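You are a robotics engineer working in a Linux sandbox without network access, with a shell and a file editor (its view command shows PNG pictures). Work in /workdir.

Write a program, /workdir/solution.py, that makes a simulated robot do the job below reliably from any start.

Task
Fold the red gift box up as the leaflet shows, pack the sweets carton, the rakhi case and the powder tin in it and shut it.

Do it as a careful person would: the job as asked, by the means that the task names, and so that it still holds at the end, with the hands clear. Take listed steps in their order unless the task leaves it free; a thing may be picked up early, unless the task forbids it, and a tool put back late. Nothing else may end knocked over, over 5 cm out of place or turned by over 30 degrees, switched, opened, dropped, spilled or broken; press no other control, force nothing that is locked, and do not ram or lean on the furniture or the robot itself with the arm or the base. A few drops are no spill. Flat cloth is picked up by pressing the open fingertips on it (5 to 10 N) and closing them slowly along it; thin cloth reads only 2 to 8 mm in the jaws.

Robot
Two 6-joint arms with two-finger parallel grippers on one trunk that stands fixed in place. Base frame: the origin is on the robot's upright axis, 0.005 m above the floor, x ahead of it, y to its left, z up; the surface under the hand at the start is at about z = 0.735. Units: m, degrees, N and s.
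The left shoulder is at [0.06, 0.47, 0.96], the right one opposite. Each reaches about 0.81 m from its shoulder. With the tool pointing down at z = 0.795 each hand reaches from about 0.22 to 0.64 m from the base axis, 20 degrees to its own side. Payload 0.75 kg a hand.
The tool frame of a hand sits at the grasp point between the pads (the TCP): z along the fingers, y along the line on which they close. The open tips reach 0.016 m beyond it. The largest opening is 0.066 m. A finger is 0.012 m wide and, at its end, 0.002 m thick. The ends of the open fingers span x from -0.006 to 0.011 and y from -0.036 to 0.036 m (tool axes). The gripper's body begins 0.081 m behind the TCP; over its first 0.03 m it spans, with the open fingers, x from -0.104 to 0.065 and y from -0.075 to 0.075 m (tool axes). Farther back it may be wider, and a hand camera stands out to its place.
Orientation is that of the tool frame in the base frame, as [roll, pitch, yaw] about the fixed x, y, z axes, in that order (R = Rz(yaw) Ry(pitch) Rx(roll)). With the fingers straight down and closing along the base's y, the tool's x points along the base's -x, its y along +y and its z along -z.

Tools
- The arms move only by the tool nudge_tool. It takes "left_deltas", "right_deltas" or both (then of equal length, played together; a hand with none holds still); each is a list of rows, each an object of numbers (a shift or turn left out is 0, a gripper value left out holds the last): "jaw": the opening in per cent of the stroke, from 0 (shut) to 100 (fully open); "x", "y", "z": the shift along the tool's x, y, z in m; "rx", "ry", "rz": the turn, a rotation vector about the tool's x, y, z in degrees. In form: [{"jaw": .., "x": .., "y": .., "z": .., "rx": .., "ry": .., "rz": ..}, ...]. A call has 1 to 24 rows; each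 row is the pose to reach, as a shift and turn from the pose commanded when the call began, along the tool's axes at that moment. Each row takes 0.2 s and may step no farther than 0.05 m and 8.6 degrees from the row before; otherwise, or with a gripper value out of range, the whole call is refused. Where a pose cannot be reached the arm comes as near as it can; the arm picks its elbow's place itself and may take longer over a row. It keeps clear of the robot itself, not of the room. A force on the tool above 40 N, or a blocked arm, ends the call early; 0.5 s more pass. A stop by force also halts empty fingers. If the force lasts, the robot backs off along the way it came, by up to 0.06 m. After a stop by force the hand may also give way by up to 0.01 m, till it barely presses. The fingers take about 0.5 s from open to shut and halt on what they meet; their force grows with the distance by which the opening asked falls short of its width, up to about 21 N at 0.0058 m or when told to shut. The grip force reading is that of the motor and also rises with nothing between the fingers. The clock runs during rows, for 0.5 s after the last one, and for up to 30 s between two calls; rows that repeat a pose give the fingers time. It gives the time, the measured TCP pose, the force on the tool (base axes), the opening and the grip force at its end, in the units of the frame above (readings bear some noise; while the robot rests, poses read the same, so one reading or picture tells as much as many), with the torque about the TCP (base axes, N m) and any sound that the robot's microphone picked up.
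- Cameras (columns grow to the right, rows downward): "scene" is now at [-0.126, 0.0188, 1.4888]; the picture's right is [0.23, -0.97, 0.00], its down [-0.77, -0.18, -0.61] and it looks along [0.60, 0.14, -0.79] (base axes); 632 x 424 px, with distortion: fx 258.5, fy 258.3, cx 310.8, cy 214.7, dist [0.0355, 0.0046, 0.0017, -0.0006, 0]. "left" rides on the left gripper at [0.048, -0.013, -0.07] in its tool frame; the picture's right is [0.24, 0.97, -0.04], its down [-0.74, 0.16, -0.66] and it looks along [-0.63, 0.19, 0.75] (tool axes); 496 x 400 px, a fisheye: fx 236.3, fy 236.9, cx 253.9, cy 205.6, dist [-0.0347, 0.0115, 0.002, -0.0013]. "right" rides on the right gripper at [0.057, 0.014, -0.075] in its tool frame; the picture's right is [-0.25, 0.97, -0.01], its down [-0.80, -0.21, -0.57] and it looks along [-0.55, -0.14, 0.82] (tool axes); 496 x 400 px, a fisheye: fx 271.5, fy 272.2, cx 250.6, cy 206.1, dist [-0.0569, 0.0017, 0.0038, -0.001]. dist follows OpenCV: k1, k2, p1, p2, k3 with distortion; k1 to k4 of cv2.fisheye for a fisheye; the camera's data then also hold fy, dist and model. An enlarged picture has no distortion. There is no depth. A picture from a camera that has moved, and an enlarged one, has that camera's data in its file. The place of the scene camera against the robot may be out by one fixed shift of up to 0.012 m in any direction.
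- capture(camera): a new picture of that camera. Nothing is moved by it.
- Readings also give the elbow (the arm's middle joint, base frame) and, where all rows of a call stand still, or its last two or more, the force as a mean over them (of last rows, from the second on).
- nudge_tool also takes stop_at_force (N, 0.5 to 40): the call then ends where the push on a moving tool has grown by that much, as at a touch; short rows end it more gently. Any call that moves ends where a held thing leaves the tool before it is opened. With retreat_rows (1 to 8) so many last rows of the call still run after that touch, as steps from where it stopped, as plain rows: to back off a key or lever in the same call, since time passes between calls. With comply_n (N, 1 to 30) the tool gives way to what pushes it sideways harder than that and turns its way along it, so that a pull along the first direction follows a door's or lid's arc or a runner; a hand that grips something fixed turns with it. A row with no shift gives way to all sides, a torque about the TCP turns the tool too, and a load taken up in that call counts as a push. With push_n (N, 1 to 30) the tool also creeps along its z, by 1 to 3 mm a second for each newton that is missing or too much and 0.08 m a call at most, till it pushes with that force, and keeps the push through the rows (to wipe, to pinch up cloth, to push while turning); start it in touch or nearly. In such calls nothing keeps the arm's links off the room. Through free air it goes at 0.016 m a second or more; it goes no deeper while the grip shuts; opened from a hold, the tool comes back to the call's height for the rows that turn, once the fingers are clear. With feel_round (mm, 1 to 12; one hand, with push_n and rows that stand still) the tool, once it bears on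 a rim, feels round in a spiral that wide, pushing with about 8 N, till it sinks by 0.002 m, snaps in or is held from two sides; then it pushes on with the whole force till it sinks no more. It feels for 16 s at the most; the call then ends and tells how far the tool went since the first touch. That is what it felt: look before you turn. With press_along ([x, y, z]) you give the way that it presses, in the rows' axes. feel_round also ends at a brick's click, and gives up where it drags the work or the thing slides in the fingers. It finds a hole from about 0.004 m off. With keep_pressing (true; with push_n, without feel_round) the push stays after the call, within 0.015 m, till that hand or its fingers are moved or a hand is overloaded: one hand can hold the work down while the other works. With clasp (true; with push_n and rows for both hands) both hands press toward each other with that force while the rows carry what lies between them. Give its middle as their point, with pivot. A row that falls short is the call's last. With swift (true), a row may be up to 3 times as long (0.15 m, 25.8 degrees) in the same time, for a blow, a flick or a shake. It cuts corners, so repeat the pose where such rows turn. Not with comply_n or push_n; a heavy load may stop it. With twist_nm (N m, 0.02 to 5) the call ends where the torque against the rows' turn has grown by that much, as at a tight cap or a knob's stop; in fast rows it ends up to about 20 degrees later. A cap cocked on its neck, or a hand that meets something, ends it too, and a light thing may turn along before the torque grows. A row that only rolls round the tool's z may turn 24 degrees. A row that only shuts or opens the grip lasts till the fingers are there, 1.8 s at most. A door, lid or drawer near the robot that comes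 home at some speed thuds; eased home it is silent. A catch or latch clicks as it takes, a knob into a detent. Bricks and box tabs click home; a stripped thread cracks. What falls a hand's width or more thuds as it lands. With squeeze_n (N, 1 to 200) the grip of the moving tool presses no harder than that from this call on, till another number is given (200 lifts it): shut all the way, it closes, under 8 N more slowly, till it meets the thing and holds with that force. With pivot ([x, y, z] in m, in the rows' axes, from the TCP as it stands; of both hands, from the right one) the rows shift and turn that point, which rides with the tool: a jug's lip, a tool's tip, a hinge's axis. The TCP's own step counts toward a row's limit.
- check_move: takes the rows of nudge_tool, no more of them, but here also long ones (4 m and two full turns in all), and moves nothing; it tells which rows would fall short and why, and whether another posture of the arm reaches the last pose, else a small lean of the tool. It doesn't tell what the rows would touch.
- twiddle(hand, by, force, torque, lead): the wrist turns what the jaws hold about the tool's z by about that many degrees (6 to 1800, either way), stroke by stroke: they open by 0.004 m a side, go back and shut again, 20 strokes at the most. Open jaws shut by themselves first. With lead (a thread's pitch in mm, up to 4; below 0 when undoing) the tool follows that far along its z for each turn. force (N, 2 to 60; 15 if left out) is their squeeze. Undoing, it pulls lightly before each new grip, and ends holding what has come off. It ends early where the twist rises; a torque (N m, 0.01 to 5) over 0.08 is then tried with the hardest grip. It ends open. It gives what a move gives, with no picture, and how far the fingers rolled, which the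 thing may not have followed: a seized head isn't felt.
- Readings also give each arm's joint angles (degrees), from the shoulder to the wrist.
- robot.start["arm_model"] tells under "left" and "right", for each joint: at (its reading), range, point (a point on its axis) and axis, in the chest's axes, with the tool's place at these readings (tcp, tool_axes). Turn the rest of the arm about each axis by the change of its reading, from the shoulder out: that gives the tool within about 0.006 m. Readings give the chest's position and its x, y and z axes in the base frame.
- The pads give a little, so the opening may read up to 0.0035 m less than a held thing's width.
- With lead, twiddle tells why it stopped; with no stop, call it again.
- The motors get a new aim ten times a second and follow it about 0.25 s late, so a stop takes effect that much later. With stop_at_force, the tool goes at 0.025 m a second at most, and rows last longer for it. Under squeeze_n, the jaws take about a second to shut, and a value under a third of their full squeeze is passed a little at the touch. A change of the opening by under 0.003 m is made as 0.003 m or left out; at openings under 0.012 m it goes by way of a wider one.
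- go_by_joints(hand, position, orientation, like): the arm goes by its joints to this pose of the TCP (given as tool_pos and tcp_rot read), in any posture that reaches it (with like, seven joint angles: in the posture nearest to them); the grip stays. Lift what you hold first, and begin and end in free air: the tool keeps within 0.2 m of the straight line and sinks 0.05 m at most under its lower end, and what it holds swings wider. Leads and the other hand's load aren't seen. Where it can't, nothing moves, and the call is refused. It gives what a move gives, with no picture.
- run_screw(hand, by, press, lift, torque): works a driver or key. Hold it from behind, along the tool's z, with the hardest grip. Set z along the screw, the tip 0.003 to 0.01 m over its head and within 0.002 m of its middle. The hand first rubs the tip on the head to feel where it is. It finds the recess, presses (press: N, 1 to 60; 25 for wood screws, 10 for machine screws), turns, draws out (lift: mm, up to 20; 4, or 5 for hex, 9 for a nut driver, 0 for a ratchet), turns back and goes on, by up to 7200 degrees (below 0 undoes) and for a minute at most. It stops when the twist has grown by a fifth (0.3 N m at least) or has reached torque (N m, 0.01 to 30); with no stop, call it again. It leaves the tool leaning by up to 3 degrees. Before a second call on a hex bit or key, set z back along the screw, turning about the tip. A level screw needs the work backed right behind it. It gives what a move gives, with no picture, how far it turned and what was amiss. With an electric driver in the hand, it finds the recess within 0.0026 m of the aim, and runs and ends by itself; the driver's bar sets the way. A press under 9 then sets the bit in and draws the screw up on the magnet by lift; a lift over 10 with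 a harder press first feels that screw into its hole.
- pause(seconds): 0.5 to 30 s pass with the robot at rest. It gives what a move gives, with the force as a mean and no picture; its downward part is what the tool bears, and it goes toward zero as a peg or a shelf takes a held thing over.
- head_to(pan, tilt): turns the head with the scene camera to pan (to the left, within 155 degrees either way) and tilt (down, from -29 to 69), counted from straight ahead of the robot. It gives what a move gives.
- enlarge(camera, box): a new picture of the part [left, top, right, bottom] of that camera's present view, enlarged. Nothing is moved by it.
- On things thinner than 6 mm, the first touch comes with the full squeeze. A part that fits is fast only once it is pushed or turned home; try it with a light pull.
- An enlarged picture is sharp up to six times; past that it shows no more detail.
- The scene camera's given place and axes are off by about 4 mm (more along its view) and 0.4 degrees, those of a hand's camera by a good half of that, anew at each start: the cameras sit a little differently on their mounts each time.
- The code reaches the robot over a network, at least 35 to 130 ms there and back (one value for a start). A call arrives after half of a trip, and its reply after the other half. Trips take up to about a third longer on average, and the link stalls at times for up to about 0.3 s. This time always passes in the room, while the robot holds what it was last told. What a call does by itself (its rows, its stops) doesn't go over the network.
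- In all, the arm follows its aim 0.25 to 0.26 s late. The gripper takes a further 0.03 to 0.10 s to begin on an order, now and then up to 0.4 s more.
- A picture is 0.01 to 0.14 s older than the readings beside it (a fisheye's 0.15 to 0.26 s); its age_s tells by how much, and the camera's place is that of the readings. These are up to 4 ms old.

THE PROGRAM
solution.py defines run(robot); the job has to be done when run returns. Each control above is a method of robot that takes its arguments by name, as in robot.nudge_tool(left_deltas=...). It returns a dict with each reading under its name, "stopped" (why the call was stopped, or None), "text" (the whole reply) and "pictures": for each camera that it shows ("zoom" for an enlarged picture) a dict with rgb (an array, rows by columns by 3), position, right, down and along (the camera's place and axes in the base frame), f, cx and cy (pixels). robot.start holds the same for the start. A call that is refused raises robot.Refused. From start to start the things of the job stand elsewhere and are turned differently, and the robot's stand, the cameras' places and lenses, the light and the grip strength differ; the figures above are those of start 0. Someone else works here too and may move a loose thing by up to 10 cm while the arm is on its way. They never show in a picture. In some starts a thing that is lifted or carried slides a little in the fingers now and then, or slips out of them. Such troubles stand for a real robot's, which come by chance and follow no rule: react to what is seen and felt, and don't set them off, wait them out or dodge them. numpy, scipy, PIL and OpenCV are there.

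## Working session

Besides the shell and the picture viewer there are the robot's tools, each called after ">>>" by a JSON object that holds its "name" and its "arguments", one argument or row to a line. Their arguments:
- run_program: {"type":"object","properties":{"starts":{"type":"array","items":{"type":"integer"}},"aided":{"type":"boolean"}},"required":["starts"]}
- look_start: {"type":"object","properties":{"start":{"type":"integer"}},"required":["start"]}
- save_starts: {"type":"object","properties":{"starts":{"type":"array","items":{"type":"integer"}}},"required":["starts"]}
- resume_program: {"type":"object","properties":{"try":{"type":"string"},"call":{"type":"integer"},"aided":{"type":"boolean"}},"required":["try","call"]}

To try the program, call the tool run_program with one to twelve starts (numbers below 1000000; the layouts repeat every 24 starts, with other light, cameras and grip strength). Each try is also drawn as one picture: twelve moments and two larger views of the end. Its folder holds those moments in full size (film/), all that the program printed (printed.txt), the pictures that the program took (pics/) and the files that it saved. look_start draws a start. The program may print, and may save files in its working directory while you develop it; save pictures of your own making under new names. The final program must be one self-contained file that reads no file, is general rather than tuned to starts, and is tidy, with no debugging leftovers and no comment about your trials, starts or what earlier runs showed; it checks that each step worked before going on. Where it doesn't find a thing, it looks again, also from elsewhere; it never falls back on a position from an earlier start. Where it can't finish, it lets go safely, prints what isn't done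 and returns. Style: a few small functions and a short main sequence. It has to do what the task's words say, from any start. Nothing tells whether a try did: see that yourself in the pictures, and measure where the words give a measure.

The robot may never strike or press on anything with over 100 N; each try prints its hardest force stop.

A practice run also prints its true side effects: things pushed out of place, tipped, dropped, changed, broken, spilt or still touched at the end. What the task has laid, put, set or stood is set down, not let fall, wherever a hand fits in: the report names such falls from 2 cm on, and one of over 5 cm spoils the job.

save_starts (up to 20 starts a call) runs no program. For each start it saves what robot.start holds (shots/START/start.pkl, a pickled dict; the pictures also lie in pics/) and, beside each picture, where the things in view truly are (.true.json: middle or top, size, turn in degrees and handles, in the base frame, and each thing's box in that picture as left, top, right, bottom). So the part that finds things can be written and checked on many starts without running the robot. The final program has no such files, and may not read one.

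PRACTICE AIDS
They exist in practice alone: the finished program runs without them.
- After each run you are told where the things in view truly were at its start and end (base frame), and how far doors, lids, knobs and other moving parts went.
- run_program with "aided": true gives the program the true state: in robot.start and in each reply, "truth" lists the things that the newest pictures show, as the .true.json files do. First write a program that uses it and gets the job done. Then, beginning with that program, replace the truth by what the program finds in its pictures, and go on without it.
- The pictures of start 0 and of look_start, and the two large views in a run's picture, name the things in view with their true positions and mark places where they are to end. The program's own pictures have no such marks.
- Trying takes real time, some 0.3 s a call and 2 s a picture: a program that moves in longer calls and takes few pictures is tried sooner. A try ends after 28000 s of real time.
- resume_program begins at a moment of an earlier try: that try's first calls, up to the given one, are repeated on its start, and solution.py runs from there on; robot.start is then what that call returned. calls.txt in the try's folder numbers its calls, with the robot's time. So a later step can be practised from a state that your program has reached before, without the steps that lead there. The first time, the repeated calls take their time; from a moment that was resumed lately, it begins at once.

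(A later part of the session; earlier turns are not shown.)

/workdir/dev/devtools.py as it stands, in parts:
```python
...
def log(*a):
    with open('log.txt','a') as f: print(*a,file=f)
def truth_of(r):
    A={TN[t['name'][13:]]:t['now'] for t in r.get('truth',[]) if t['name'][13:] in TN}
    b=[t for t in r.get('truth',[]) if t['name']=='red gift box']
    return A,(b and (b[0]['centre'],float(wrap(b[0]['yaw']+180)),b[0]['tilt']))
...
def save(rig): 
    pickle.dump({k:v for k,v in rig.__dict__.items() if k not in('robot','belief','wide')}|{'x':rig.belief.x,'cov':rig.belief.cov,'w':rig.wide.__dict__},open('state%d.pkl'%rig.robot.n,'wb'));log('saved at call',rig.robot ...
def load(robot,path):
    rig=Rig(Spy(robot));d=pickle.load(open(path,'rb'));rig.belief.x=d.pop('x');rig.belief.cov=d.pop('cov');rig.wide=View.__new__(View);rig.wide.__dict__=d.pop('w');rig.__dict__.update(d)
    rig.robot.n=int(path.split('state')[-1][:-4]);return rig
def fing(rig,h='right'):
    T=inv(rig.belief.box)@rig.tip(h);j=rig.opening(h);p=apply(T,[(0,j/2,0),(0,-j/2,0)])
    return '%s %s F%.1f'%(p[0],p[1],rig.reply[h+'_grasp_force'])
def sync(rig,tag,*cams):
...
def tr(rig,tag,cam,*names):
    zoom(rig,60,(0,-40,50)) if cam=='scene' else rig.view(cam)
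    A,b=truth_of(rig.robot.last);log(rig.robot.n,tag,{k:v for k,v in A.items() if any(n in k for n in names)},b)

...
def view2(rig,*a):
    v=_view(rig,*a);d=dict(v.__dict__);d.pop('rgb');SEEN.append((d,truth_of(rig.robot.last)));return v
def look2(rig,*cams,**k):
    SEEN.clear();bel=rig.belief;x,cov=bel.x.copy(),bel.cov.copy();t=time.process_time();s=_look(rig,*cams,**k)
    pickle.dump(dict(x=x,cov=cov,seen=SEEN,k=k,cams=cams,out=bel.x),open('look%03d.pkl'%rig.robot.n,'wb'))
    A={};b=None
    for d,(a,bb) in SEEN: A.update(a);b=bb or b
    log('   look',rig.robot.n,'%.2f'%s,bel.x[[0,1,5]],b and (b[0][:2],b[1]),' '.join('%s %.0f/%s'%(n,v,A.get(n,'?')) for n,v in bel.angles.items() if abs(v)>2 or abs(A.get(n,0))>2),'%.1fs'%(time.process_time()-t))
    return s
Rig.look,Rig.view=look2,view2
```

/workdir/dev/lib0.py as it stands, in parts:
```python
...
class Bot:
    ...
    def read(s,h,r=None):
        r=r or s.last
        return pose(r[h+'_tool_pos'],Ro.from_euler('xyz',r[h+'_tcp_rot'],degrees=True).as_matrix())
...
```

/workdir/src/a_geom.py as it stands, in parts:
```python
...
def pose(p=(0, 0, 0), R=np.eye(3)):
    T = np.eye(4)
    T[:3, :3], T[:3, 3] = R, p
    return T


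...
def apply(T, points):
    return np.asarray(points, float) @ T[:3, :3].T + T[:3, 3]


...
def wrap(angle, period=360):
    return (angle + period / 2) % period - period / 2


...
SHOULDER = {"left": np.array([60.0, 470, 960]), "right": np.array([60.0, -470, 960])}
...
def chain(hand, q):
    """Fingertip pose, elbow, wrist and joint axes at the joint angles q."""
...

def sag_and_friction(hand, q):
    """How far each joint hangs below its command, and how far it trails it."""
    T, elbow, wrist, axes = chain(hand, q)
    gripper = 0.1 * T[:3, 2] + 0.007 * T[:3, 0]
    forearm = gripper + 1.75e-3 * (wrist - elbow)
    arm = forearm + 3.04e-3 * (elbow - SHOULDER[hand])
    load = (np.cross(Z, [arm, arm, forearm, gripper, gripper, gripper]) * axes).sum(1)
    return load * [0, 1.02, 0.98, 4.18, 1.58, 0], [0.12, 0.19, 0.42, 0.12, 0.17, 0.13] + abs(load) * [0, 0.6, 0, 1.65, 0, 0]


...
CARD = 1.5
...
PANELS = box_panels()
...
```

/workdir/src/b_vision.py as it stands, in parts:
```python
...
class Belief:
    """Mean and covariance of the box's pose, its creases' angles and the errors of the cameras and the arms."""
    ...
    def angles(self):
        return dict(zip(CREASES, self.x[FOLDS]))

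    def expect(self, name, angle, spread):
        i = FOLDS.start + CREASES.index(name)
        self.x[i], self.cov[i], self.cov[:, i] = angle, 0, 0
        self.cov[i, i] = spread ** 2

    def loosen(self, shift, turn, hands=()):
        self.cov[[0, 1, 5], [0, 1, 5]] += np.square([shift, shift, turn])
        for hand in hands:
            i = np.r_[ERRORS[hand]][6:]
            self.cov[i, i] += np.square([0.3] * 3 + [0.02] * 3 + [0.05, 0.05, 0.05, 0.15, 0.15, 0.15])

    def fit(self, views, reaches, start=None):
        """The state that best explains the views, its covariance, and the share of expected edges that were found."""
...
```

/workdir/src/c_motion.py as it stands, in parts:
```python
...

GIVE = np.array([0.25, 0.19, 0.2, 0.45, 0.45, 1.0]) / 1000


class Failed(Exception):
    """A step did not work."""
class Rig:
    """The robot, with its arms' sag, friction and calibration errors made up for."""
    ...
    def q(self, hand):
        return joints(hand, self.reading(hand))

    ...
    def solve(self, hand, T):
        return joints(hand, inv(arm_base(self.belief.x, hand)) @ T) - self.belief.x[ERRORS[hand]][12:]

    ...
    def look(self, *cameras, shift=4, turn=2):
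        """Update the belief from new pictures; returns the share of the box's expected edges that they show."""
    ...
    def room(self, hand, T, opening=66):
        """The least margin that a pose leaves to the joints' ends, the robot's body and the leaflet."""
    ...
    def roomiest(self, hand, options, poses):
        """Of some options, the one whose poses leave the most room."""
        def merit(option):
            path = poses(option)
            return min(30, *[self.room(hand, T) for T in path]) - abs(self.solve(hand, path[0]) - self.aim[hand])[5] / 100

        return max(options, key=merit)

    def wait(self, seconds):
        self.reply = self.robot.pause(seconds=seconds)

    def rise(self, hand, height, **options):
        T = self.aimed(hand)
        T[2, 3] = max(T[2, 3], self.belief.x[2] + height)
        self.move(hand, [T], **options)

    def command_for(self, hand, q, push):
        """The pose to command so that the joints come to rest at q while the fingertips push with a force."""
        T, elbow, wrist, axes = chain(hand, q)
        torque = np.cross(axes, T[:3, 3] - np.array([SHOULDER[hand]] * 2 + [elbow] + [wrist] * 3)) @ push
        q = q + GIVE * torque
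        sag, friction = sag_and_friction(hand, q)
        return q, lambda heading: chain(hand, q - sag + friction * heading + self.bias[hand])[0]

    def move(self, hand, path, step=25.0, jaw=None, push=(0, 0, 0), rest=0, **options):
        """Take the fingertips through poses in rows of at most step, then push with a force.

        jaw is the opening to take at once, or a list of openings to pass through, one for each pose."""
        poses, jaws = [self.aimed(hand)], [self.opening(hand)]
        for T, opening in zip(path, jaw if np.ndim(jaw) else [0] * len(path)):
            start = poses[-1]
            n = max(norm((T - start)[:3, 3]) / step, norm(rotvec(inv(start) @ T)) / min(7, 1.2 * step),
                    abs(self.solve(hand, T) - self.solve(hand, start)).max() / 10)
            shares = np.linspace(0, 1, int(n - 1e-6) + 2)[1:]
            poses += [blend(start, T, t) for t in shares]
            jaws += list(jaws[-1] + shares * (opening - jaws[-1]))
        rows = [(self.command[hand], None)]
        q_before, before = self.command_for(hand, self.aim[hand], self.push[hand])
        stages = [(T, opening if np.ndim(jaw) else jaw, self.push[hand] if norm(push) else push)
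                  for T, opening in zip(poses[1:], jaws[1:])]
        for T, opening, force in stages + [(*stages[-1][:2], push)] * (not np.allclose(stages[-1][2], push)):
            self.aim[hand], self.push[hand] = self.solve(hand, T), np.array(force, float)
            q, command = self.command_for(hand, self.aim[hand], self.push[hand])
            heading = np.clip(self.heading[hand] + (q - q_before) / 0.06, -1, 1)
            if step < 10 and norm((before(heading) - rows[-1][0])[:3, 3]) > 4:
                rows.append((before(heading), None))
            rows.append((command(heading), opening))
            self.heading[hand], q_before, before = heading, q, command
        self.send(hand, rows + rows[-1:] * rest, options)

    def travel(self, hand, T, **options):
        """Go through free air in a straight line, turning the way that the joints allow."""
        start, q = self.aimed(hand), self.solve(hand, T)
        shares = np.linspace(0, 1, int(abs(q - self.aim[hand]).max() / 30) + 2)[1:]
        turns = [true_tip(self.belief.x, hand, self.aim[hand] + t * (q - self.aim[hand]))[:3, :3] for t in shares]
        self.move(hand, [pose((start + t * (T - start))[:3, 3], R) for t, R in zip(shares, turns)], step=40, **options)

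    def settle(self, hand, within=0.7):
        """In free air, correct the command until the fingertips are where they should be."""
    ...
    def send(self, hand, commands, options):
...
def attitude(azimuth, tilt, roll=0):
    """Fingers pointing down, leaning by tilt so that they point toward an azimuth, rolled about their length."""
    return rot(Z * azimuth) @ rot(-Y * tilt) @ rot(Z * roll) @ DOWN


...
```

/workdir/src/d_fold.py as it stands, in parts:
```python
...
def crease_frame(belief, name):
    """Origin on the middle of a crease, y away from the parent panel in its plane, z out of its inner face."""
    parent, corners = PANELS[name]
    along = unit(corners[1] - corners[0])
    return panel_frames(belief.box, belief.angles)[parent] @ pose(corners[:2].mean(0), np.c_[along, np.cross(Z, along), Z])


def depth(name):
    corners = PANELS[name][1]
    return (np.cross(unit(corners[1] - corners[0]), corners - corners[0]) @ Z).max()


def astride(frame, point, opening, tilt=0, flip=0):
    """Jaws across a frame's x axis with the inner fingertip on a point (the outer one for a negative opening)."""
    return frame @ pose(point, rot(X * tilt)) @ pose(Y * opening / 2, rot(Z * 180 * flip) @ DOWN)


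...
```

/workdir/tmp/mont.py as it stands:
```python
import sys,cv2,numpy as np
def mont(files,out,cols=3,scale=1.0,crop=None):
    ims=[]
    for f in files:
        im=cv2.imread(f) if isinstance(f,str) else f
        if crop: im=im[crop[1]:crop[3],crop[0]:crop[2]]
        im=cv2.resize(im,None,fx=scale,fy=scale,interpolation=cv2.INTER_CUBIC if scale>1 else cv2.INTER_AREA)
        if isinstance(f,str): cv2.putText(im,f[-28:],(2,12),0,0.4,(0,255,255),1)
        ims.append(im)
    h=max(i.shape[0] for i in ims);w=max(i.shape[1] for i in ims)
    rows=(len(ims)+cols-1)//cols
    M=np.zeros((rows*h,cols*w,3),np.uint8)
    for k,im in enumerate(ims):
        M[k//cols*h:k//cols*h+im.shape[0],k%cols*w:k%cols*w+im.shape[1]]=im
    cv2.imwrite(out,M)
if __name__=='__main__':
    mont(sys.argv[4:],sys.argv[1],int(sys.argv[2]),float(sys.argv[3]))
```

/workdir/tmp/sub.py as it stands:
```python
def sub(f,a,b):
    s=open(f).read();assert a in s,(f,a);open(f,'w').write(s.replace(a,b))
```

```bash
cd /workdir && python3 -c "
import json
for t in json.load(open('shots/0/pics/000_scene.true.json'))['things']: print(t)" | cut -c1-600; ls runs/002_start0/pics runs/003_start0/pics runs/004_start0/pics
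```

```text
{'name': 'red gift box', 'centre': [0.392, -0.141, 0.736], 'size': [0.182, 0.149, 0.002], 'yaw': -170.0, 'tilt': 0, 'foot_top_z': [0.735, 0.737], 'box': [371, 219, 424, 268]}
{'name': 'sweets carton', 'centre': [0.325, 0.17, 0.755], 'size': [0.114, 0.054, 0.02], 'yaw': 86.0, 'tilt': 1, 'foot_top_z': [0.744, 0.766], 'box': [282, 225, 320, 249]}
{'name': 'red gift box inside', 'top': [0.392, -0.143, 0.737], 'size': [0.156, 0.116], 'yaw': -170.0}
{'name': 'rakhi case', 'centre': [0.399, 0.114, 0.754], 'size': [0.056, 0.056, 0.017], 'yaw': 105.0, 'tilt': 1, 'foot_top_z': [0.745, 0.764], 'box': [313, 215, 331, 231]}
{'name': 'powder tin', 'centre': [0.504, 0.105, 0.755], 'size': [0.046, 0.046, 0.018], 'yaw': 9.0, 'tilt': 1, 'foot_top_z': [0.745, 0.764], 'box': [324, 195, 336, 207]}
{'name': 'small project board', 'centre': [0.41, 0.135, 0.741], 'size': [0.162, 0.267, 0.01], 'yaw': 84.0, 'tilt': 1, 'foot_top_z': [0.735, 0.746], 'box': [280, 189, 348, 260]}
{'name': 'red gift box back wall', 'centre': [0.41, -0.241, 0.736], 'moves': 'turns', 'axis': [-0.98, -0.18, 0.0], 'pivot': [0.405, -0.215, 0.736], 'now': 0.0, 'shut_open': [90.0, 0.0], 'box': [413, 221, 442, 269]}
{'name': 'red gift box inner wall', 'centre': [0.364, 0.013, 0.736], 'handles': [[0.361, 0.031, 0.736]], 'moves': 'turns', 'axis': [0.98, 0.18, 0.0], 'pivot': [0.369, -0.012, 0.736], 'now': -0.0, 'shut_open': [90.0, 0.0], 'box': [340, 219, 357, 264]}
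{'name': 'red gift box lid', 'centre': [0.427, -0.336, 0.736], 'moves': 'turns', 'axis': [-0.98, -0.18, 0.0], 'pivot': [0.414, -0.266, 0.736], 'now': -0.0, 'shut_open': [90.0, 0.0], 'box': [428, 222, 489, 271]}
{'name': 'red gift box wall top', 'centre': [0.369, -0.014, 0.736], 'moves': 'turns', 'axis': [0.98, 0.18, 0.0], 'pivot': [0.37, -0.017, 0.736], 'now': -0.1, 'shut_open': [90.0, 0.0], 'box': [355, 219, 359, 264]}
{'name': 'red gift box left back ear', 'centre': [0.524, -0.219, 0.736], 'handles': [[0.518, -0.242, 0.736]], 'moves': 'turns', 'axis': [-0.98, -0.18, 0.0], 'pivot': [0.52, -0.192, 0.736], 'now': 0.0, 'shut_open': [90.0, 0.0], 'box': [410, 210, 428, 221]}
{'name': 'red gift box right back ear', 'centre': [0.295, -0.26, 0.736], 'handles': [[0.302, -0.281, 0.736]], 'moves': 'turns', 'axis': [-0.98, -0.18, 0.0], 'pivot': [0.289, -0.233, 0.736], 'now': 0.0, 'shut_open': [90.0, 0.0], 'box': [424, 269, 446, 284]}
{'name': 'red gift box front wall', 'centre': [0.374, -0.042, 0.736], 'moves': 'turns', 'axis': [0.98, 0.18, 0.0], 'pivot': [0.379, -0.068, 0.736], 'now': 0.0, 'shut_open': [90.0, 0.0], 'box': [356, 218, 376, 265]}
{'name': 'red gift box left side', 'centre': [0.507, -0.121, 0.736], 'moves': 'turns', 'axis': [0.18, -0.98, 0.0], 'pivot': [0.481, -0.125, 0.736], 'now': 0.1, 'shut_open': [90.0, 0.0], 'box': [370, 208, 413, 221]}
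{'name': 'red gift box left lid wing', 'centre': [0.533, -0.321, 0.736], 'handles': [[0.552, -0.33, 0.736]], 'moves': 'turns', 'axis': [0.18, -0.98, 0.0], 'pivot': [0.513, -0.321, 0.736], 'now': 0.0, 'shut_open': [90.0, 0.0], 'box': [430, 213, 468, 224]}
{'name': 'red gift box right side', 'centre': [0.277, -0.162, 0.736], 'moves': 'turns', 'axis': [-0.18, 0.98, 0.0], 'pivot': [0.302, -0.157, 0.736], 'now': -0.0, 'shut_open': [90.0, 0.0], 'box': [377, 265, 427, 284]}
runs/002_start0/pics:
000_left.json
000_left.png
000_right.json
000_right.png
000_scene.json
000_scene.png
001_zoom.json
001_zoom.png
002_zoom.json
002_zoom.png
003_zoom.json
003_zoom.png
005_zoom.json
005_zoom.png
006_zoom.json
006_zoom.png
007_zoom.json
007_zoom.png
008_zoom.json
008_zoom.png
009_zoom.json
009_zoom.png
010_zoom.json
010_zoom.png

runs/003_start0/pics:
000_left.json
000_left.png
000_right.json
000_right.png
000_scene.json
000_scene.png
006_right.json
006_right.png
009_right.json
009_right.png
011_right.json
011_right.png
013_right.json
013_right.png
016_right.json
016_right.png
018_right.json
018_right.png
020_right.json
020_right.png
023_right.json
023_right.png
025_right.json
025_right.png
028_right.json
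028_right.png
030_right.json
030_right.png
032_right.json
032_right.png
034_right.json
034_right.png
037_right.json
037_right.png
040_right.json
040_right.png
043_right.json
043_right.png
045_right.json
045_right.png
048_right.json
048_right.png
050_right.json
050_right.png
052_right.json
052_right.png
055_right.json
055_right.png
057_right.json
057_right.png

runs/004_start0/pics:
000_left.json
000_left.png
000_right.json
000_right.png
000_scene.json
000_scene.png
003_scene.json
003_scene.png
007_right.json
007_right.png
009_right.json
009_right.png
012_right.json
012_right.png
014_right.json
014_right.png
016_right.json
016_right.png
019_right.json
019_right.png
022_right.json
022_right.png
024_right.json
024_right.png
027_right.json
027_right.png
029_right.json
029_right.png
032_right.json
032_right.png
034_right.json
034_right.png
037_right.json
037_right.png
039_right.json
039_right.png
042_right.json
042_right.png
044_right.json
044_right.png
047_right.json
047_right.png
049_right.json
049_right.png
052_right.json
052_right.png
054_right.json
054_right.png
057_right.json
057_right.png
059_right.json
059_right.png
061_right.json
061_right.png
064_right.json
064_right.png
070_left.json
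070_left.png
072_left.json
072_left.png
075_left.json
075_left.png
077_left.json
077_left.png
079_left.json
079_left.png
082_left.json
082_left.png
084_left.json
084_left.png
087_left.json
087_left.png
089_left.json
089_left.png
092_left.json
092_left.png
094_left.json
094_left.png
097_left.json
097_left.png
099_left.json
099_left.png
102_left.json
102_left.png
104_left.json
104_left.png
106_left.json
106_left.png
109_left.json
109_left.png
111_left.json
111_left.png
113_left.json
113_left.png
115_left.json
115_left.png
118_left.json
118_left.png
120_left.json
120_left.png
122_left.json
122_left.png
124_left.json
124_left.png
```

```bash
cd /workdir && python3 tmp/mont.py tmp/m.png 3 0.8 runs/002_start0/pics/00[5-9]_zoom.png runs/002_start0/pics/010_zoom.png; cat runs/025_start0/log.txt | head -80
```

```text
   look 43 0.17 [ 392.7 -225.3    6.9] ([0.391, -0.181], 10.0)  0.2s
saved at call 43
near side 0
   look 48 0.29 [ 392.8 -225.1    8.8] ([0.391, -0.181], 10.0)  0.1s
[-151.1   -2.2   -0.6] [-85.6  -2.5   0.6] F0.0
[-142.1   -2.2   -0.1] [-85.8  -2.5   0.9] F6.0
[-129.2   -1.7   24.5] [-85.9  -1.8   1.6] F0.2
near side 1
   look 62 0.30 [ 392.1 -224.4    9.6] ([0.39, -0.181], 10.0)  0.1s
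[-149.5    0.4   -1.2] [-83.4   1.1   0.7] F0.1
[-142.7    0.4   -0.8] [-84.    0.9   0.8] F6.1
[-134.5    0.8   27.8] [-84.    1.2   1.5] F5.5
72 peak1 {'near side': 34.1} ([0.389, -0.181, 0.736], 10.0, 0)
75 set1 {'near side': 14.8} ([0.39, -0.181, 0.736], 10.0, 0)
[-140.8    0.7    1.8] [-84.8   1.1   0.8] F4.2
[-126.     1.2   33.8] [-84.5   1.5   1.8] F4.6
79 peak2 {'near side': 56.7} ([0.389, -0.181, 0.736], 10.0, 0)
   look 82 0.54 [ 392.9 -224.1   10.5] ([0.39, -0.181], 10.0) near side 29/29.8 0.1s
far side 0
   look 87 0.25 [ 391.6 -222.2    9.7] ([0.39, -0.181], 10.0) near side 31/29.8 0.1s
[82.8 -1.5  0.5] [148.5  -1.5  -1.5] F0.1
[82.5 -2.   0.7] [142.   -2.1  -0.9] F3.1
[84.4 -2.2  1.5] [128.5  -2.1  24.4] F0.0
far side 1
   look 101 0.27 [ 392.2 -221.     9.2] ([0.39, -0.181], 10.0) far side 4/5.2 near side 31/29.8 0.1s
[83.8 -1.2  0.5] [149.6  -0.8  -1. ] F0.0
[83.7 -1.2  0.8] [142.1  -1.   -0.6] F3.7
[84.8 -2.4  1.8] [129.9  -2.3  25.7] F0.1
far side 2
   look 115 0.24 [ 386.5 -221.7    8.8] ([0.384, -0.183], 9.0) far side 10/13.0 near side 31/29.8 0.1s
[82.6 -0.7  0.5] [148.1  -0.7  -1. ] F0.0
[83.4 -0.6  0.8] [140.4  -0.6  -0.5] F4.3
[85.3 -1.3  1.7] [130.2  -1.5  25.3] F2.0
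saved at call 124
133 peak {'far side': 8.7} ([0.388, -0.183, 0.736], 9.0, 0)
   look 135 0.21 [ 390.3 -220.3    8.9] ([0.388, -0.183], 9.0) far side 85/8.7 near side 31/29.6 0.1s
141 peak {'near side': 142.1} ([0.388, -0.183, 0.736], 9.0, 0)
   look 143 0.42 [ 386.7 -221.5    8.9] ([0.388, -0.183], 9.0) far side 85/8.7 near side 88/83.5 0.1s
saved at call 145
   look 148 0.26 [ 389.  -221.4    8.6] ([0.387, -0.18], 9.0) far side 85/8.7 near side 88/83.4 0.1s
154 peak {'near front ear': 32.7, 'near side': 88.5, 'far side': 8.7} ([0.234, -0.262, 0.737], -102.0, 1)
   look 159 0.09 [ 393.3 -220.     8.4] ([0.279, -0.257], -77.0) far side 85/8.8 near side 88/88.3 near front ear 89/9.4 near back ear 0/63.5 0.1s
   look 162 0.03 [ 393.1 -218.8    8.2] ([0.279, -0.257], -77.0) far side 85/8.8 near side 88/87.9 near front ear 89/9.4 near back ear 0/63.5 0.1s
168 peak {'far front ear': 1.2, 'near side': 87.3, 'far side': 8.8} ([0.279, -0.257, 0.737], -77.0, 0)
   look 173 0.06 [ 398.  -217.7    8.9] ([0.279, -0.257], -77.0) far side 85/8.8 far front ear 82/1.2 near side 89/87.0 near front ear 89/9.4 near back ear 0/63.7 0.1s
saved at call 173
```

View /workdir/tmp/m.png

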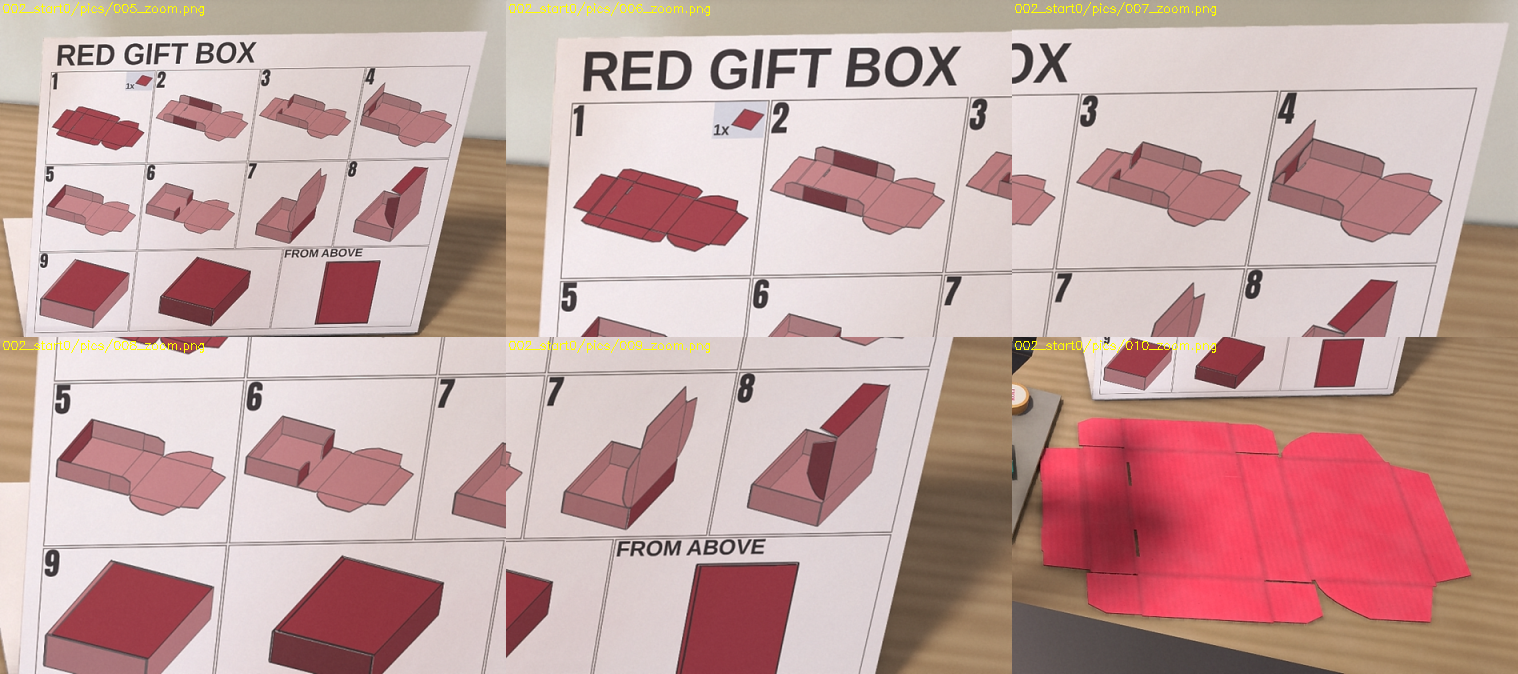

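```bash
cd /workdir && python3 - <<'E'
import sys;sys.path.insert(0,'tmp')
from sub import sub
sub('dev/devtools.py',"""    return s
Rig.look""","""    if AID:
        bad=[n for n in A if abs(A[n]-bel.angles[n])>8]
        off=b and (norm(np.array(b[0][:2])*1000+OFF-bel.x[:2])>5 or abs(wrap(b[1]-bel.x[5]))>2.5)
        if bad or off:
            for n in A:
                if n in bad or abs(A[n])>2: bel.expect(n,A[n],2)
            if off: bel.x[:2]=np.array(b[0][:2])*1000+OFF;bel.x[5]=b[1]
            bel.loosen(3,1);bel.x,bel.cov,s=bel.fit(VIEWS,(15,8,4,3,2));log('     FIX',bad,off,'%.2f'%s,bel.x[[0,1,5]])
    return s
AID,OFF,VIEWS=True,np.array([-4.3,-3]),[]
Rig.look""")
sub('dev/devtools.py',"SEEN.append((d,truth_of(rig.robot.last)));return v","SEEN.append((d,truth_of(rig.robot.last)));VIEWS.append(v);return v")
sub('dev/devtools.py',"SEEN.clear();bel","SEEN.clear();VIEWS.clear();bel")
E
cat > dev/e3.py <<'E'
def slide(rig, shift, force=14):
    hand='right';B=rig.belief.box
    def at(s,h): return pose(apply(B,(0,-30,CARD+h))+np.r_[shift,0]*s,attitude(0,0))
    rig.rise(hand, 90)
    rig.travel(hand, at(0,90), jaw=30, squeeze_n=200)
    rig.move(hand, [at(0,10)])
    rig.move(hand, [at(0,0)], step=4, push=-force * Z)
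    rig.move(hand, [at(1,0)], step=9, push=-force * Z)
    rig.move(hand, [at(1,8)], step=4)
    rig.rise(hand, 100, rest=1)
    rig.belief.x[:2]+=shift
    rig.look("scene", hand, shift=10, turn=4)
def first(rig,name,along=0,sq=5,t0=-4):
    hand, width, down = "right", depth(name), -13 * Z
    def at(tilt, opening, height=0, way=None):
        return astride(crease_frame(rig.belief, name), (along, -6, CARD / 2 + height), opening, tilt, flip if way is None else way)
    flip = rig.roomiest(hand, (0, 1), lambda way: [at(tilt, 66, 0, way) for tilt in (0, 20, 38)])
    log(name,'flip',flip,rig.room(hand,at(0,66)),rig.why)
    rig.rise(hand, 75)
    rig.travel(hand, at(0, 66, 75), jaw=66)
    rig.move(hand, [at(0, 66, 45)], rest=1)
    rig.look("scene", hand)
    span = width + 6
    lift=span*np.radians(-t0)-CARD
    rig.move(hand, [at(t0, span + 4, 12+lift)], jaw=span + 4)
    rig.move(hand, [at(t0, span + 4, 5+lift)], step=5)
    rig.settle(hand)
    rig.move(hand, [at(t0, span + 4,lift)], step=3, push=down);log(fing(rig))
    rig.move(hand, [at(t0, span + 4,lift)], step=3, push=down, jaw=span - 9, squeeze_n=sq, rest=2);log(fing(rig))
    rig.move(hand, [at(-1.4, span+1),at(1.5,span)], step=.5, push=down);log(fing(rig))
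    rig.move(hand, [at(14, span), at(28, span - 1)], step=3, push=down);log(fing(rig))
    rig.wait(3);tr(rig,'peak1',hand,name)
    rig.move(hand, [at(28, span + 7)], step=3, push=down, jaw=span + 7, rest=1)
    rig.move(hand, [at(28, span + 7, 25), at(0, 66, 60)], rest=1)
    rig.belief.expect(name, 12, 6)
def run(robot):
    rig=load(robot,'/workdir/runs/007_start0/state34.pkl');h='right';t=time.time()
    slide(rig,np.array([10,-40.]));save(rig)
    for n,a in(('far side',0),('near side',0),('inner',0),('far wing',0),('near wing',0),('flap',0)):
        c=PANELS[n][1];F=crease_frame(Belief(),n);q=apply(inv(F),c);a=q[q[:,1]>q[:,1].max()-1,0].mean()
        try: first(rig,n,a)
        except Failed as e: log('FAILED',e)
    rig.look('scene');log(time.time()-t)
E
./mk dev/e3.py
```

```text
(no output)
```

>>> {"name": "resume_program", "arguments": {
  "try": "007_start0",
  "call": 34,
  "aided": true
}}

```text
start 0: the program ran to its end; ended at 230 s after 118 calls; force stops 0; side effects: none; picture: runs/026_start0/film.png
truly, at the start (base frame, m): red gift box middle [0.392, -0.141, 0.736], turned -170.0 degrees; sweets carton middle [0.325, 0.17, 0.755], turned 86.0 degrees; red gift box inside top [0.392, -0.143, 0.737], turned -170.0 degrees; rakhi case middle [0.399, 0.114, 0.754], turned 105.0 degrees; powder tin middle [0.504, 0.105, 0.755], turned 9.0 degrees; small project board middle [0.41, 0.135, 0.741], turned 84.0 degrees; red gift box back wall middle [0.41, -0.241, 0.736], turned to 0.0 degrees (shut 90.0, open 0.0); red gift box inner wall middle [0.364, 0.013, 0.736], turned to -0.0 degrees (shut 90.0, open 0.0); red gift box lid middle [0.427, -0.336, 0.736], turned to -0.0 degrees (shut 90.0, open 0.0); red gift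 box wall top middle [0.369, -0.014, 0.736], turned to -0.1 degrees (shut 90.0, open 0.0); red gift box left back ear middle [0.524, -0.219, 0.736], turned to 0.0 degrees (shut 90.0, open 0.0); red gift box right back ear middle [0.295, -0.26, 0.736], turned to 0.0 degrees (shut 90.0, open 0.0); red gift box front wall middle [0.374, -0.042, 0.736], turned to 0.0 degrees (shut 90.0, open 0.0); red gift box left side middle [0.507, -0.121, 0.736], turned to 0.1 degrees (shut 90.0, open 0.0); red gift box left lid wing middle [0.533, -0.321, 0.736], turned to 0.0 degrees (shut 90.0, open 0.0); red gift box right side middle [0.277, -0.162, 0.736], turned to -0.0 degrees (shut 90.0, open 0.0)
truly, at the end (base frame, m): red gift box middle [0.399, -0.167, 0.736], turned -173.0 degrees; sweets carton middle [0.323, 0.169, 0.754], turned 84.0 degrees; red gift box inside top [0.399, -0.168, 0.737], turned -173.0 degrees; rakhi case middle [0.395, 0.112, 0.753], turned 103.0 degrees; powder tin middle [0.5, 0.103, 0.753], turned 8.0 degrees; red gift box lid flap middle [0.437, -0.455, 0.736], turned to 0.0 degrees (shut 90.0, open 0.0); red gift box lid middle [0.425, -0.363, 0.736], turned to 0.0 degrees (shut 90.0, open 0.0); red gift box left lid wing middle [0.532, -0.352, 0.736], turned to 0.1 degrees (shut 90.0, open 0.0); red gift box right lid wing middle [0.318, -0.38, 0.736], turned to 0.0 degrees (shut 90.0, open 0.0); red gift box back wall middle [0.412, -0.266, 0.736], turned to -0.0 degrees (shut 90.0, open 0.0); red gift box left back ear middle [0.528, -0.251, 0.736], turned to 0.0 degrees (shut 90.0, open 0.0); red gift box right back ear middle [0.296, -0.281, 0.736], turned to 0.0 degrees (shut 90.0, open 0.0); red gift box left side middle [0.515,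 -0.152, 0.736], turned to 0.1 degrees (shut 90.0, open 0.0); red gift box right side middle [0.283, -0.182, 0.736], turned to 0.0 degrees (shut 90.0, open 0.0); gift box leaflet middle [0.689, -0.181, 0.868], turned -75.0 degrees; small project board middle [0.407, 0.131, 0.74], turned 82.0 degrees
truly, parts that move: red gift box back wall turns from 90 (shut) to 0 (open) degrees: 0 at the start, 0 to 0 on the way, -0 at the end; red gift box inner wall turns from 90 (shut) to 0 (open) degrees: -0 at the start, -0 to 3.6 on the way, 0.3 at the end; red gift box lid turns from 90 (shut) to 0 (open) degrees: -0 at the start, -0 to -0 on the way, 0 at the end; red gift box wall top turns from 90 (shut) to 0 (open) degrees: -0.1 at the start, -0.4 to 0 on the way, -0.3 at the end; red gift box left back ear turns from 90 (shut) to 0 (open) degrees: 0 at the start, 0 to 0 on the way, 0 at the end; red gift box right back ear turns from 90 (shut) to 0 (open) degrees: 0 at the start, 0 to 0 on the way, 0 at the end; red gift box front wall turns from 90 (shut) to 0 (open) degrees: 0 at the start, 0 to 0.1 on the way, 0 at the end; red gift box left side turns from 90 (shut) to 0 (open) degrees: 0.1 at the start, 0 to 3.1 on the way, 0.1 at the end
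```

```bash
cd /workdir; cat $(ls -d runs/*|tail -1)/log.txt
```

```text
   look 43 0.95 [ 390.3 -163.    11. ] ([0.395, -0.161], 11.0)  0.1s
saved at call 43
far side flip 1 38.63653538585632 reach
   look 49 0.95 [ 390.2 -163.    11. ] ([0.395, -0.161], 11.0)  0.1s
[84.  -0.2  3. ] [145.8  -0.1  -1.2] F0.1
[88.5 -1.1  2.2] [145.4  -0.2  -1.2] F2.6
[87.1 -2.6  0.8] [137.1  -3.    1.8] F0.4
[85.4 -3.3  1.7] [128.3  -3.7  23.9] F0.1
60 peak1 {'far side': 0.0} ([0.388, -0.164, 0.736], 11.0, 0)
near side flip 0 12.902154707152782 deck
   look 67 0.94 [ 381.5 -166.8   11.1] ([0.386, -0.165], 11.0)  0.1s
[-148.5   -1.5   -1.1] [-84.6  -1.8   3.2] F0.0
[-148.5   -1.6   -1.2] [-97.8  -1.4   1.7] F3.4
[-142.7   -0.4    2.7] [-94.8  -0.5   1. ] F0.1
[-132.6    0.7   24.1] [-90.4   0.4   1.5] F0.0
78 peak1 {'near side': -0.0} ([0.394, -0.168, 0.736], 8.0, 0)
inner flip 0 45.99998802410231 reach
   look 85 0.27 [ 383.9 -166.5   10.6] ([0.401, -0.167], 7.0) near side 15/-0.0 0.1s
     FIX ['near side'] True 0.89 [ 396.  -168.7    7.2]
[ -0.2 187.6  -1.3] [ -0.1 126.1   2.5] F0.1
[ -0.3 187.   -0.8] [ -1.4 136.2   1.7] F2.7
[ -4.3 179.7   2.6] [ -4.1 131.8   1.4] F0.2
[ -6.5 171.6  22.9] [ -6.1 130.6   1.5] F0.1
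96 peak1 {'inner': 0.4} ([0.401, -0.17, 0.736], 8.0, 0)
far wing flip 0 74.07068657092437 wrist
   look 103 0.92 [ 396.5 -175.3    7.9] ([0.401, -0.174], 8.0) inner 4/? 0.1s
[ 134.6 -214.4   -1.6] [  79.9 -214.3    2.4] F0.0
[ 134.2 -214.6   -1.4] [  88.8 -214.4    1.1] F3.0
[ 127.8 -214.8    2. ] [  85.1 -214.4    0.9] F1.2
[ 120.3 -215.3   20.5] [  84.1 -214.9    1.5] F0.1
114 peak1 {'far wing': 0.0} ([0.399, -0.174, 0.736], 7.0, 0)
near wing flip 1 15.121207201546838 wrist
   look 121 0.83 [ 390.9 -175.1    6.8] ([0.396, -0.174], 7.0) inner 3/? far wing 12/0.1 0.1s
     FIX ['far wing'] False 0.93 [ 390.9 -175.1    6.8]
[ -82.9 -213.7    2.6] [-136.3 -213.8   -1. ] F0.2
[ -93.6 -213.6    0.7] [-136.6 -213.7   -1.5] F1.4
[ -92.6 -213.7    0.6] [-132.4 -213.8    2.4] F0.0
[ -89.5 -212.8    1.4] [-124.9 -213.3   20.6] F0.1
131 peak1 {'near wing': 0.0} ([0.397, -0.172, 0.736], 7.0, 0)
flap flip 1 40.854251069434255 wrist
   look 138 0.91 [ 396.3 -172.3    7.7] ([0.401, -0.171], 8.0) inner 3/? near wing 7/0.0 0.2s
[   1.6 -263.1    2.2] [   2.  -316.6   -1.3] F0.1
[   1.4 -273.6    1.5] [   1.7 -316.3   -1.1] F1.1
[  -1.5 -271.2    1. ] [  -2.1 -312.8    2.1] F0.0
[  -1.4 -271.2    1.4] [  -1.6 -306.5   20.7] F0.0
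149 peak1 {'flap': 0.0} ([0.399, -0.169, 0.736], 7.0, 0)
   look 152 0.78 [ 394.7 -168.1    7.3] ([0.399, -0.167], 7.0) inner 2/? flap 11/0.0 near wing 7/0.0 0.1s
     FIX ['flap'] False 0.89 [ 394.7 -168.1    7.3]
119.48898959159851
```

```bash
cd /workdir && cat > dev/e3.py <<'E'
def first(rig,name,along=0,sq=8,t0=-1.9,N=18,bias=1):
    hand, width, down = "right", depth(name), -N * Z
    def at(tilt, opening, height=0, way=None):
        return astride(crease_frame(rig.belief, name), (along, -7, CARD / 2 + height), opening, tilt, flip if way is None else way)
    flip = rig.roomiest(hand, (0, 1), lambda way: [at(tilt, 66, 0, way) for tilt in (0, 20, 38)])
    log(name,'flip',flip,rig.room(hand,at(0,66)),rig.why)
    rig.rise(hand, 75)
    rig.travel(hand, at(0, 66, 75), jaw=66)
    rig.move(hand, [at(0, 66, 45)], rest=1)
    rig.look("scene", hand)
    span = width + 7
    rig.move(hand, [at(t0, span + 5, 12)], jaw=span + 5)
    rig.move(hand, [at(t0, span + 5, 5)], step=5)
    rig.settle(hand)
    rig.move(hand, [at(t0, span + 5)], step=3, push=down);log(fing(rig))
    rig.move(hand, [at(t0, span-2*bias)], step=3, push=down, jaw=span - 9, squeeze_n=sq, rest=4);log(fing(rig))
    rig.move(hand, [at(10, span-2*bias)], step=3, push=down);log(fing(rig))
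    rig.move(hand, [at(28, span - 1-2*bias)], step=3, push=down);log(fing(rig))
    rig.wait(3);tr(rig,'peak1',hand,name)
    rig.move(hand, [at(28, span + 7)], step=3, push=down, jaw=span + 7, rest=1)
    rig.move(hand, [at(28, span + 7, 25), at(0, 66, 60)], rest=1)
    rig.belief.expect(name, 12, 6)
def run(robot):
    rig=load(robot,'/workdir/runs/026_start0/state43.pkl');h='right';t=time.time()
    for n,a in(('far side',0),('near side',0),('inner',0),('far wing',0),('near wing',0),('flap',0)):
        c=PANELS[n][1];F=crease_frame(Belief(),n);q=apply(inv(F),c);a=q[q[:,1]>q[:,1].max()-1,0].mean()
        try: first(rig,n,a)
        except Failed as e: log('FAILED',e)
    rig.look('scene');save(rig)
E
./mk dev/e3.py
```

```text
(no output)
```

>>> {"name": "resume_program", "arguments": {
  "try": "026_start0",
  "call": 43,
  "aided": true
}}

```text
start 0: the program ran to its end; ended at 217 s after 109 calls; force stops 0; side effects: none; picture: runs/027_start0/film.png
truly, at the start (base frame, m): red gift box middle [0.392, -0.141, 0.736], turned -170.0 degrees; sweets carton middle [0.325, 0.17, 0.755], turned 86.0 degrees; red gift box inside top [0.392, -0.143, 0.737], turned -170.0 degrees; rakhi case middle [0.399, 0.114, 0.754], turned 105.0 degrees; powder tin middle [0.504, 0.105, 0.755], turned 9.0 degrees; small project board middle [0.41, 0.135, 0.741], turned 84.0 degrees; red gift box back wall middle [0.41, -0.241, 0.736], turned to 0.0 degrees (shut 90.0, open 0.0); red gift box inner wall middle [0.364, 0.013, 0.736], turned to -0.0 degrees (shut 90.0, open 0.0); red gift box lid middle [0.427, -0.336, 0.736], turned to -0.0 degrees (shut 90.0, open 0.0); red gift box wall top middle [0.369, -0.014, 0.736], turned to -0.1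 degrees (shut 90.0, open 0.0); red gift box left back ear middle [0.524, -0.219, 0.736], turned to 0.0 degrees (shut 90.0, open 0.0); red gift box right back ear middle [0.295, -0.26, 0.736], turned to 0.0 degrees (shut 90.0, open 0.0); red gift box front wall middle [0.374, -0.042, 0.736], turned to 0.0 degrees (shut 90.0, open 0.0); red gift box left side middle [0.507, -0.121, 0.736], turned to 0.1 degrees (shut 90.0, open 0.0); red gift box left lid wing middle [0.533, -0.321, 0.736], turned to 0.0 degrees (shut 90.0, open 0.0); red gift box right side middle [0.277, -0.162, 0.736], turned to -0.0 degrees (shut 90.0, open 0.0)
truly, at the end (base frame, m): red gift box middle [0.384, -0.171, 0.736], turned -169.0 degrees; sweets carton middle [0.323, 0.169, 0.754], turned 84.0 degrees; red gift box inside top [0.384, -0.172, 0.737], turned -169.0 degrees; rakhi case middle [0.395, 0.112, 0.753], turned 103.0 degrees; powder tin middle [0.5, 0.103, 0.753], turned 8.0 degrees; red gift box lid flap middle [0.438, -0.456, 0.742], turned to 15.5 degrees (shut 90.0, open 0.0); red gift box lid middle [0.421, -0.365, 0.736], turned to 0.0 degrees (shut 90.0, open 0.0); red gift box left lid wing middle [0.527, -0.349, 0.739], turned to 10.0 degrees (shut 90.0, open 0.0); red gift box right lid wing middle [0.317, -0.389, 0.741], turned to 15.1 degrees (shut 90.0, open 0.0); red gift box back wall middle [0.403, -0.27, 0.736], turned to -0.0 degrees (shut 90.0, open 0.0); red gift box left back ear middle [0.517, -0.247, 0.736], turned to 0.0 degrees (shut 90.0, open 0.0); red gift box right back ear middle [0.289, -0.291, 0.742], turned to 0.0 degrees (shut 90.0, open 0.0); red gift box left side middle [0.499, -0.149, 0.736], turned to 0.1 degrees (shut 90.0, open 0.0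); red gift box right side middle [0.27, -0.193, 0.742], turned to 14.1 degrees (shut 90.0, open 0.0); gift box leaflet middle [0.689, -0.181, 0.868], turned -75.0 degrees; red gift box front wall middle [0.365, -0.072, 0.736], turned to -0.0 degrees (shut 90.0, open 0.0)
truly, parts that move: red gift box back wall turns from 90 (shut) to 0 (open) degrees: 0 at the start, -0.1 to 0 on the way, -0 at the end; red gift box inner wall turns from 90 (shut) to 0 (open) degrees: -0 at the start, -0 to 18.9 on the way, 4.7 at the end; red gift box lid turns from 90 (shut) to 0 (open) degrees: -0 at the start, -0 to -0 on the way, 0 at the end; red gift box wall top turns from 90 (shut) to 0 (open) degrees: -0.1 at the start, -0.1 to 12.1 on the way, 0.1 at the end; red gift box left back ear turns from 90 (shut) to 0 (open) degrees: 0 at the start, 0 to 0 on the way, 0 at the end; red gift box right back ear turns from 90 (shut) to 0 (open) degrees: 0 at the start, 0 to 0 on the way, 0 at the end; red gift box front wall turns from 90 (shut) to 0 (open) degrees: 0 at the start, -0.1 to 0.1 on the way, -0 at the end; red gift box left side turns from 90 (shut) to 0 (open) degrees: 0.1 at the start, 0.1 to 11.8 on the way, 0.1 at the end
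```

```bash
cd /workdir && cat $(ls -d runs/*|tail -1)/log.txt
```

```text
far side flip 1 39.280379249209204 reach
   look 49 0.95 [ 390.2 -163.    11. ] ([0.395, -0.161], 11.0)  0.1s
[82.9  1.8  0.6] [149.    1.8  -1.3] F0.0
[85.3  0.2  0.9] [137.5   0.3  -0.8] F4.2
[85.2 -0.1  1.2] [136.3  -0.1   9.7] F4.5
[84.4 -0.5  1.4] [127.6  -0.8  23.7] F0.0
60 peak1 {'far side': 0.1} ([0.389, -0.165, 0.736], 11.0, 0)
near side flip 0 13.807748652076718 deck
   look 67 0.94 [ 382.7 -167.3   10.9] ([0.387, -0.166], 11.0)  0.1s
[-149.1   -0.6   -1. ] [-84.3  -0.9   1.2] F0.0
[-142.9   -0.8   -1.1] [-84.8  -0.9   0.9] F7.3
[-141.6   -0.6   11.2] [-84.7  -0.8   1.2] F7.2
[-134.3   -0.4   27.8] [-84.5  -0.6   1.5] F8.3
77 peak1 {'near side': 33.9} ([0.387, -0.165, 0.736], 11.0, 0)
inner flip 0 46.0818037513736 reach
   look 84 0.85 [ 383.  -166.6   10.9] ([0.387, -0.165], 11.0) near side 12/14.1 0.1s
[ -0.9 188.3  -1.1] [ -0.7 126.    0.8] F0.1
[ -3.7 180.3  -0.7] [ -3.3 127.1   1. ] F7.1
[ -4.3 178.4  10.2] [ -3.7 126.    1.3] F7.9
[ -4.6 172.4  25.9] [ -4.1 126.9   2.1] F5.1
95 peak1 {'inner': 18.9} ([0.387, -0.168, 0.736], 12.0, 0)
far wing flip 0 74.53467705371322 wrist
   look 102 0.93 [ 382.5 -171.6   11.8] ([0.387, -0.17], 12.0) inner 5/? near side 12/14.1 0.1s
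[ 134.1 -214.8   -1.7] [  78.9 -214.4    0.3] F0.0
[ 130.5 -214.5   -0.6] [  78.8 -214.1    1.2] F6.7
[ 128.3 -214.4    9.3] [  77.6 -214.     0.8] F8.1
[ 117.7 -214.8   21.2] [  78.9 -214.5    1.2] F0.0
113 peak1 {'far wing': 10.0} ([0.384, -0.17, 0.736], 12.0, 0)
near wing flip 1 15.773044260211798 wrist
   look 120 0.91 [ 377.4 -171.7   11.2] ([0.382, -0.17], 11.0) inner 5/? far wing 11/10.0 near side 12/14.1 0.1s
[ -80.9 -213.5    0.6] [-137.6 -214.1   -1.1] F1.2
[ -81.5 -213.7    0.9] [-132.2 -214.2   -0.2] F7.9
[ -81.5 -213.6    1.2] [-131.1 -214.    10.1] F7.6
[ -81.2 -213.6    1.5] [-124.4 -214.1   24.6] F6.4
131 peak1 {'near wing': 35.0} ([0.382, -0.17, 0.736], 11.0, 0)
flap flip 1 43.101263416961714 wrist
   look 138 0.94 [ 377.5 -171.9   11.3] ([0.382, -0.17], 11.0) inner 5/? far wing 10/10.0 near side 12/14.1 near wing 13/15.1 0.1s
[  -2.6 -260.7    0.9] [  -2.  -317.    -1.1] F0.0
[  -2.6 -262.8    1. ] [  -2.2 -314.6   -0.8] F6.8
[  -3.4 -262.4    1.5] [  -3.4 -313.    10.3] F6.7
[  -3.2 -262.6    1.5] [  -3.1 -306.4   24.9] F7.4
149 peak1 {'flap': 35.4} ([0.384, -0.171, 0.736], 11.0, 0)
   look 152 0.90 [ 379.1 -173.    10.8] ([0.384, -0.171], 11.0) inner 5/? flap 16/15.5 far wing 10/10.0 near side 12/14.1 near wing 13/15.1 0.1s
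saved at call 152
```

```bash
cd /workdir && sed -n 50,58p runs/027_start0/calls.txt | cut -c1-900; python3 -c "import mujoco" ; pip list 2>/dev/null | wc -l;  pip list 2>/dev/null | tr -s ' \n' ' '
```

```text
50 81.2 s nudge_tool
51 82.1 s nudge_tool
52 83.2 s nudge_tool
53 84.2 s nudge_tool
54 85.0 s nudge_tool
55 86.5 s nudge_tool
56 88.6 s nudge_tool
57 90.0 s nudge_tool
58 91.5 s nudge_tool
0
```

```bash
cd /workdir && python3 - <<'E'
import sys;sys.path.insert(0,'tmp')
from sub import sub
sub('src/a_geom.py','''def sag_and_friction(hand, q):
    """How far each joint hangs below its command, and how far it trails it."""''','''def sag_and_friction(hand, q, push=(0, 0, 0)):
    """How far each joint gives under the arm's weight and the fingertips' push, and how far it trails its command."""''')
sub('src/a_geom.py','''    return load * [0, 1.02, 0.98, 4.18, 1.58, 0], [0.12, 0.19, 0.42, 0.12, 0.17, 0.13] + abs(load) * [0, 0.6, 0, 1.65, 0, 0]''',
'''    torque = np.cross(axes, T[:3, 3] - np.array([SHOULDER[hand]] * 2 + [elbow] + [wrist] * 3)) @ push / 1000
    sag = load * [0, 1.02, 0.98, 4.18, 1.58, 0] - torque * [0.25, 0.19, 0.2, 0.45, 0.45, 1.0]
    return sag, [0.12, 0.19, 0.42, 0.12, 0.17, 0.13] + abs(sag) * [0, 0.59, 0, 0.39, 0, 0]''')
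s=open('src/c_motion.py').read()
a=s.index('    def command_for');b=s.index('    def move(')
s=s[:a]+'''    def command_for(self, hand, q, push, heading):
        """The pose to command so that the joints, coming with a heading, rest at q while the fingertips push."""
        sag, friction = sag_and_friction(hand, q, push)
        return chain(hand, q - sag + friction * heading + self.bias[hand])[0]

'''+s[b:]
a=s.index('        q_before, before =');b=s.index('        self.send(hand, rows + rows')
s=s[:a]+'''        stages = [(T, opening if np.ndim(jaw) else jaw, self.push[hand] if norm(push) else push)
                  for T, opening in zip(poses[1:], jaws[1:])]
        for T, opening, force in stages + [(*stages[-1][:2], push)] * (not np.allclose(stages[-1][2], push)):
            before, q = (self.aim[hand], self.push[hand]), self.solve(hand, T)
            strain = sag_and_friction(hand, q, before[1])[0] - sag_and_friction(hand, q, force)[0]
            heading = np.clip(self.heading[hand] + (q - before[0] + strain) / 0.06, -1, 1)
            if step < 10 and norm((self.command_for(hand, *before, heading) - rows[-1][0])[:3, 3]) > 4:
                rows.append((self.command_for(hand, *before, heading), None))
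            rows.append((self.command_for(hand, q, force, heading), opening))
            self.aim[hand], self.push[hand], self.heading[hand] = q, np.array(force, float), heading
'''+s[b:]
s=s.replace("GIVE = np.array([0.25, 0.19, 0.2, 0.45, 0.45, 1.0]) / 1000\n\n\n","")
open('src/c_motion.py','w').write(s)
sub('dev/e3.py',"sq=8,t0=-1.9,N=18,bias=1","sq=6,t0=-1.5,N=21,bias=0")
sub('dev/devtools.py',"return '%s %s F%.1f'%(p[0],p[1],rig.reply[h+'_grasp_force'])","return '%s %s w%.1f F%.1f %s'%(p[0],p[1],j,rig.reply[h+'_grasp_force'],np.round(rig.reply[h+'_force']).astype(int))")
E
./mk dev/e3.py
```

```text
(no output)
```

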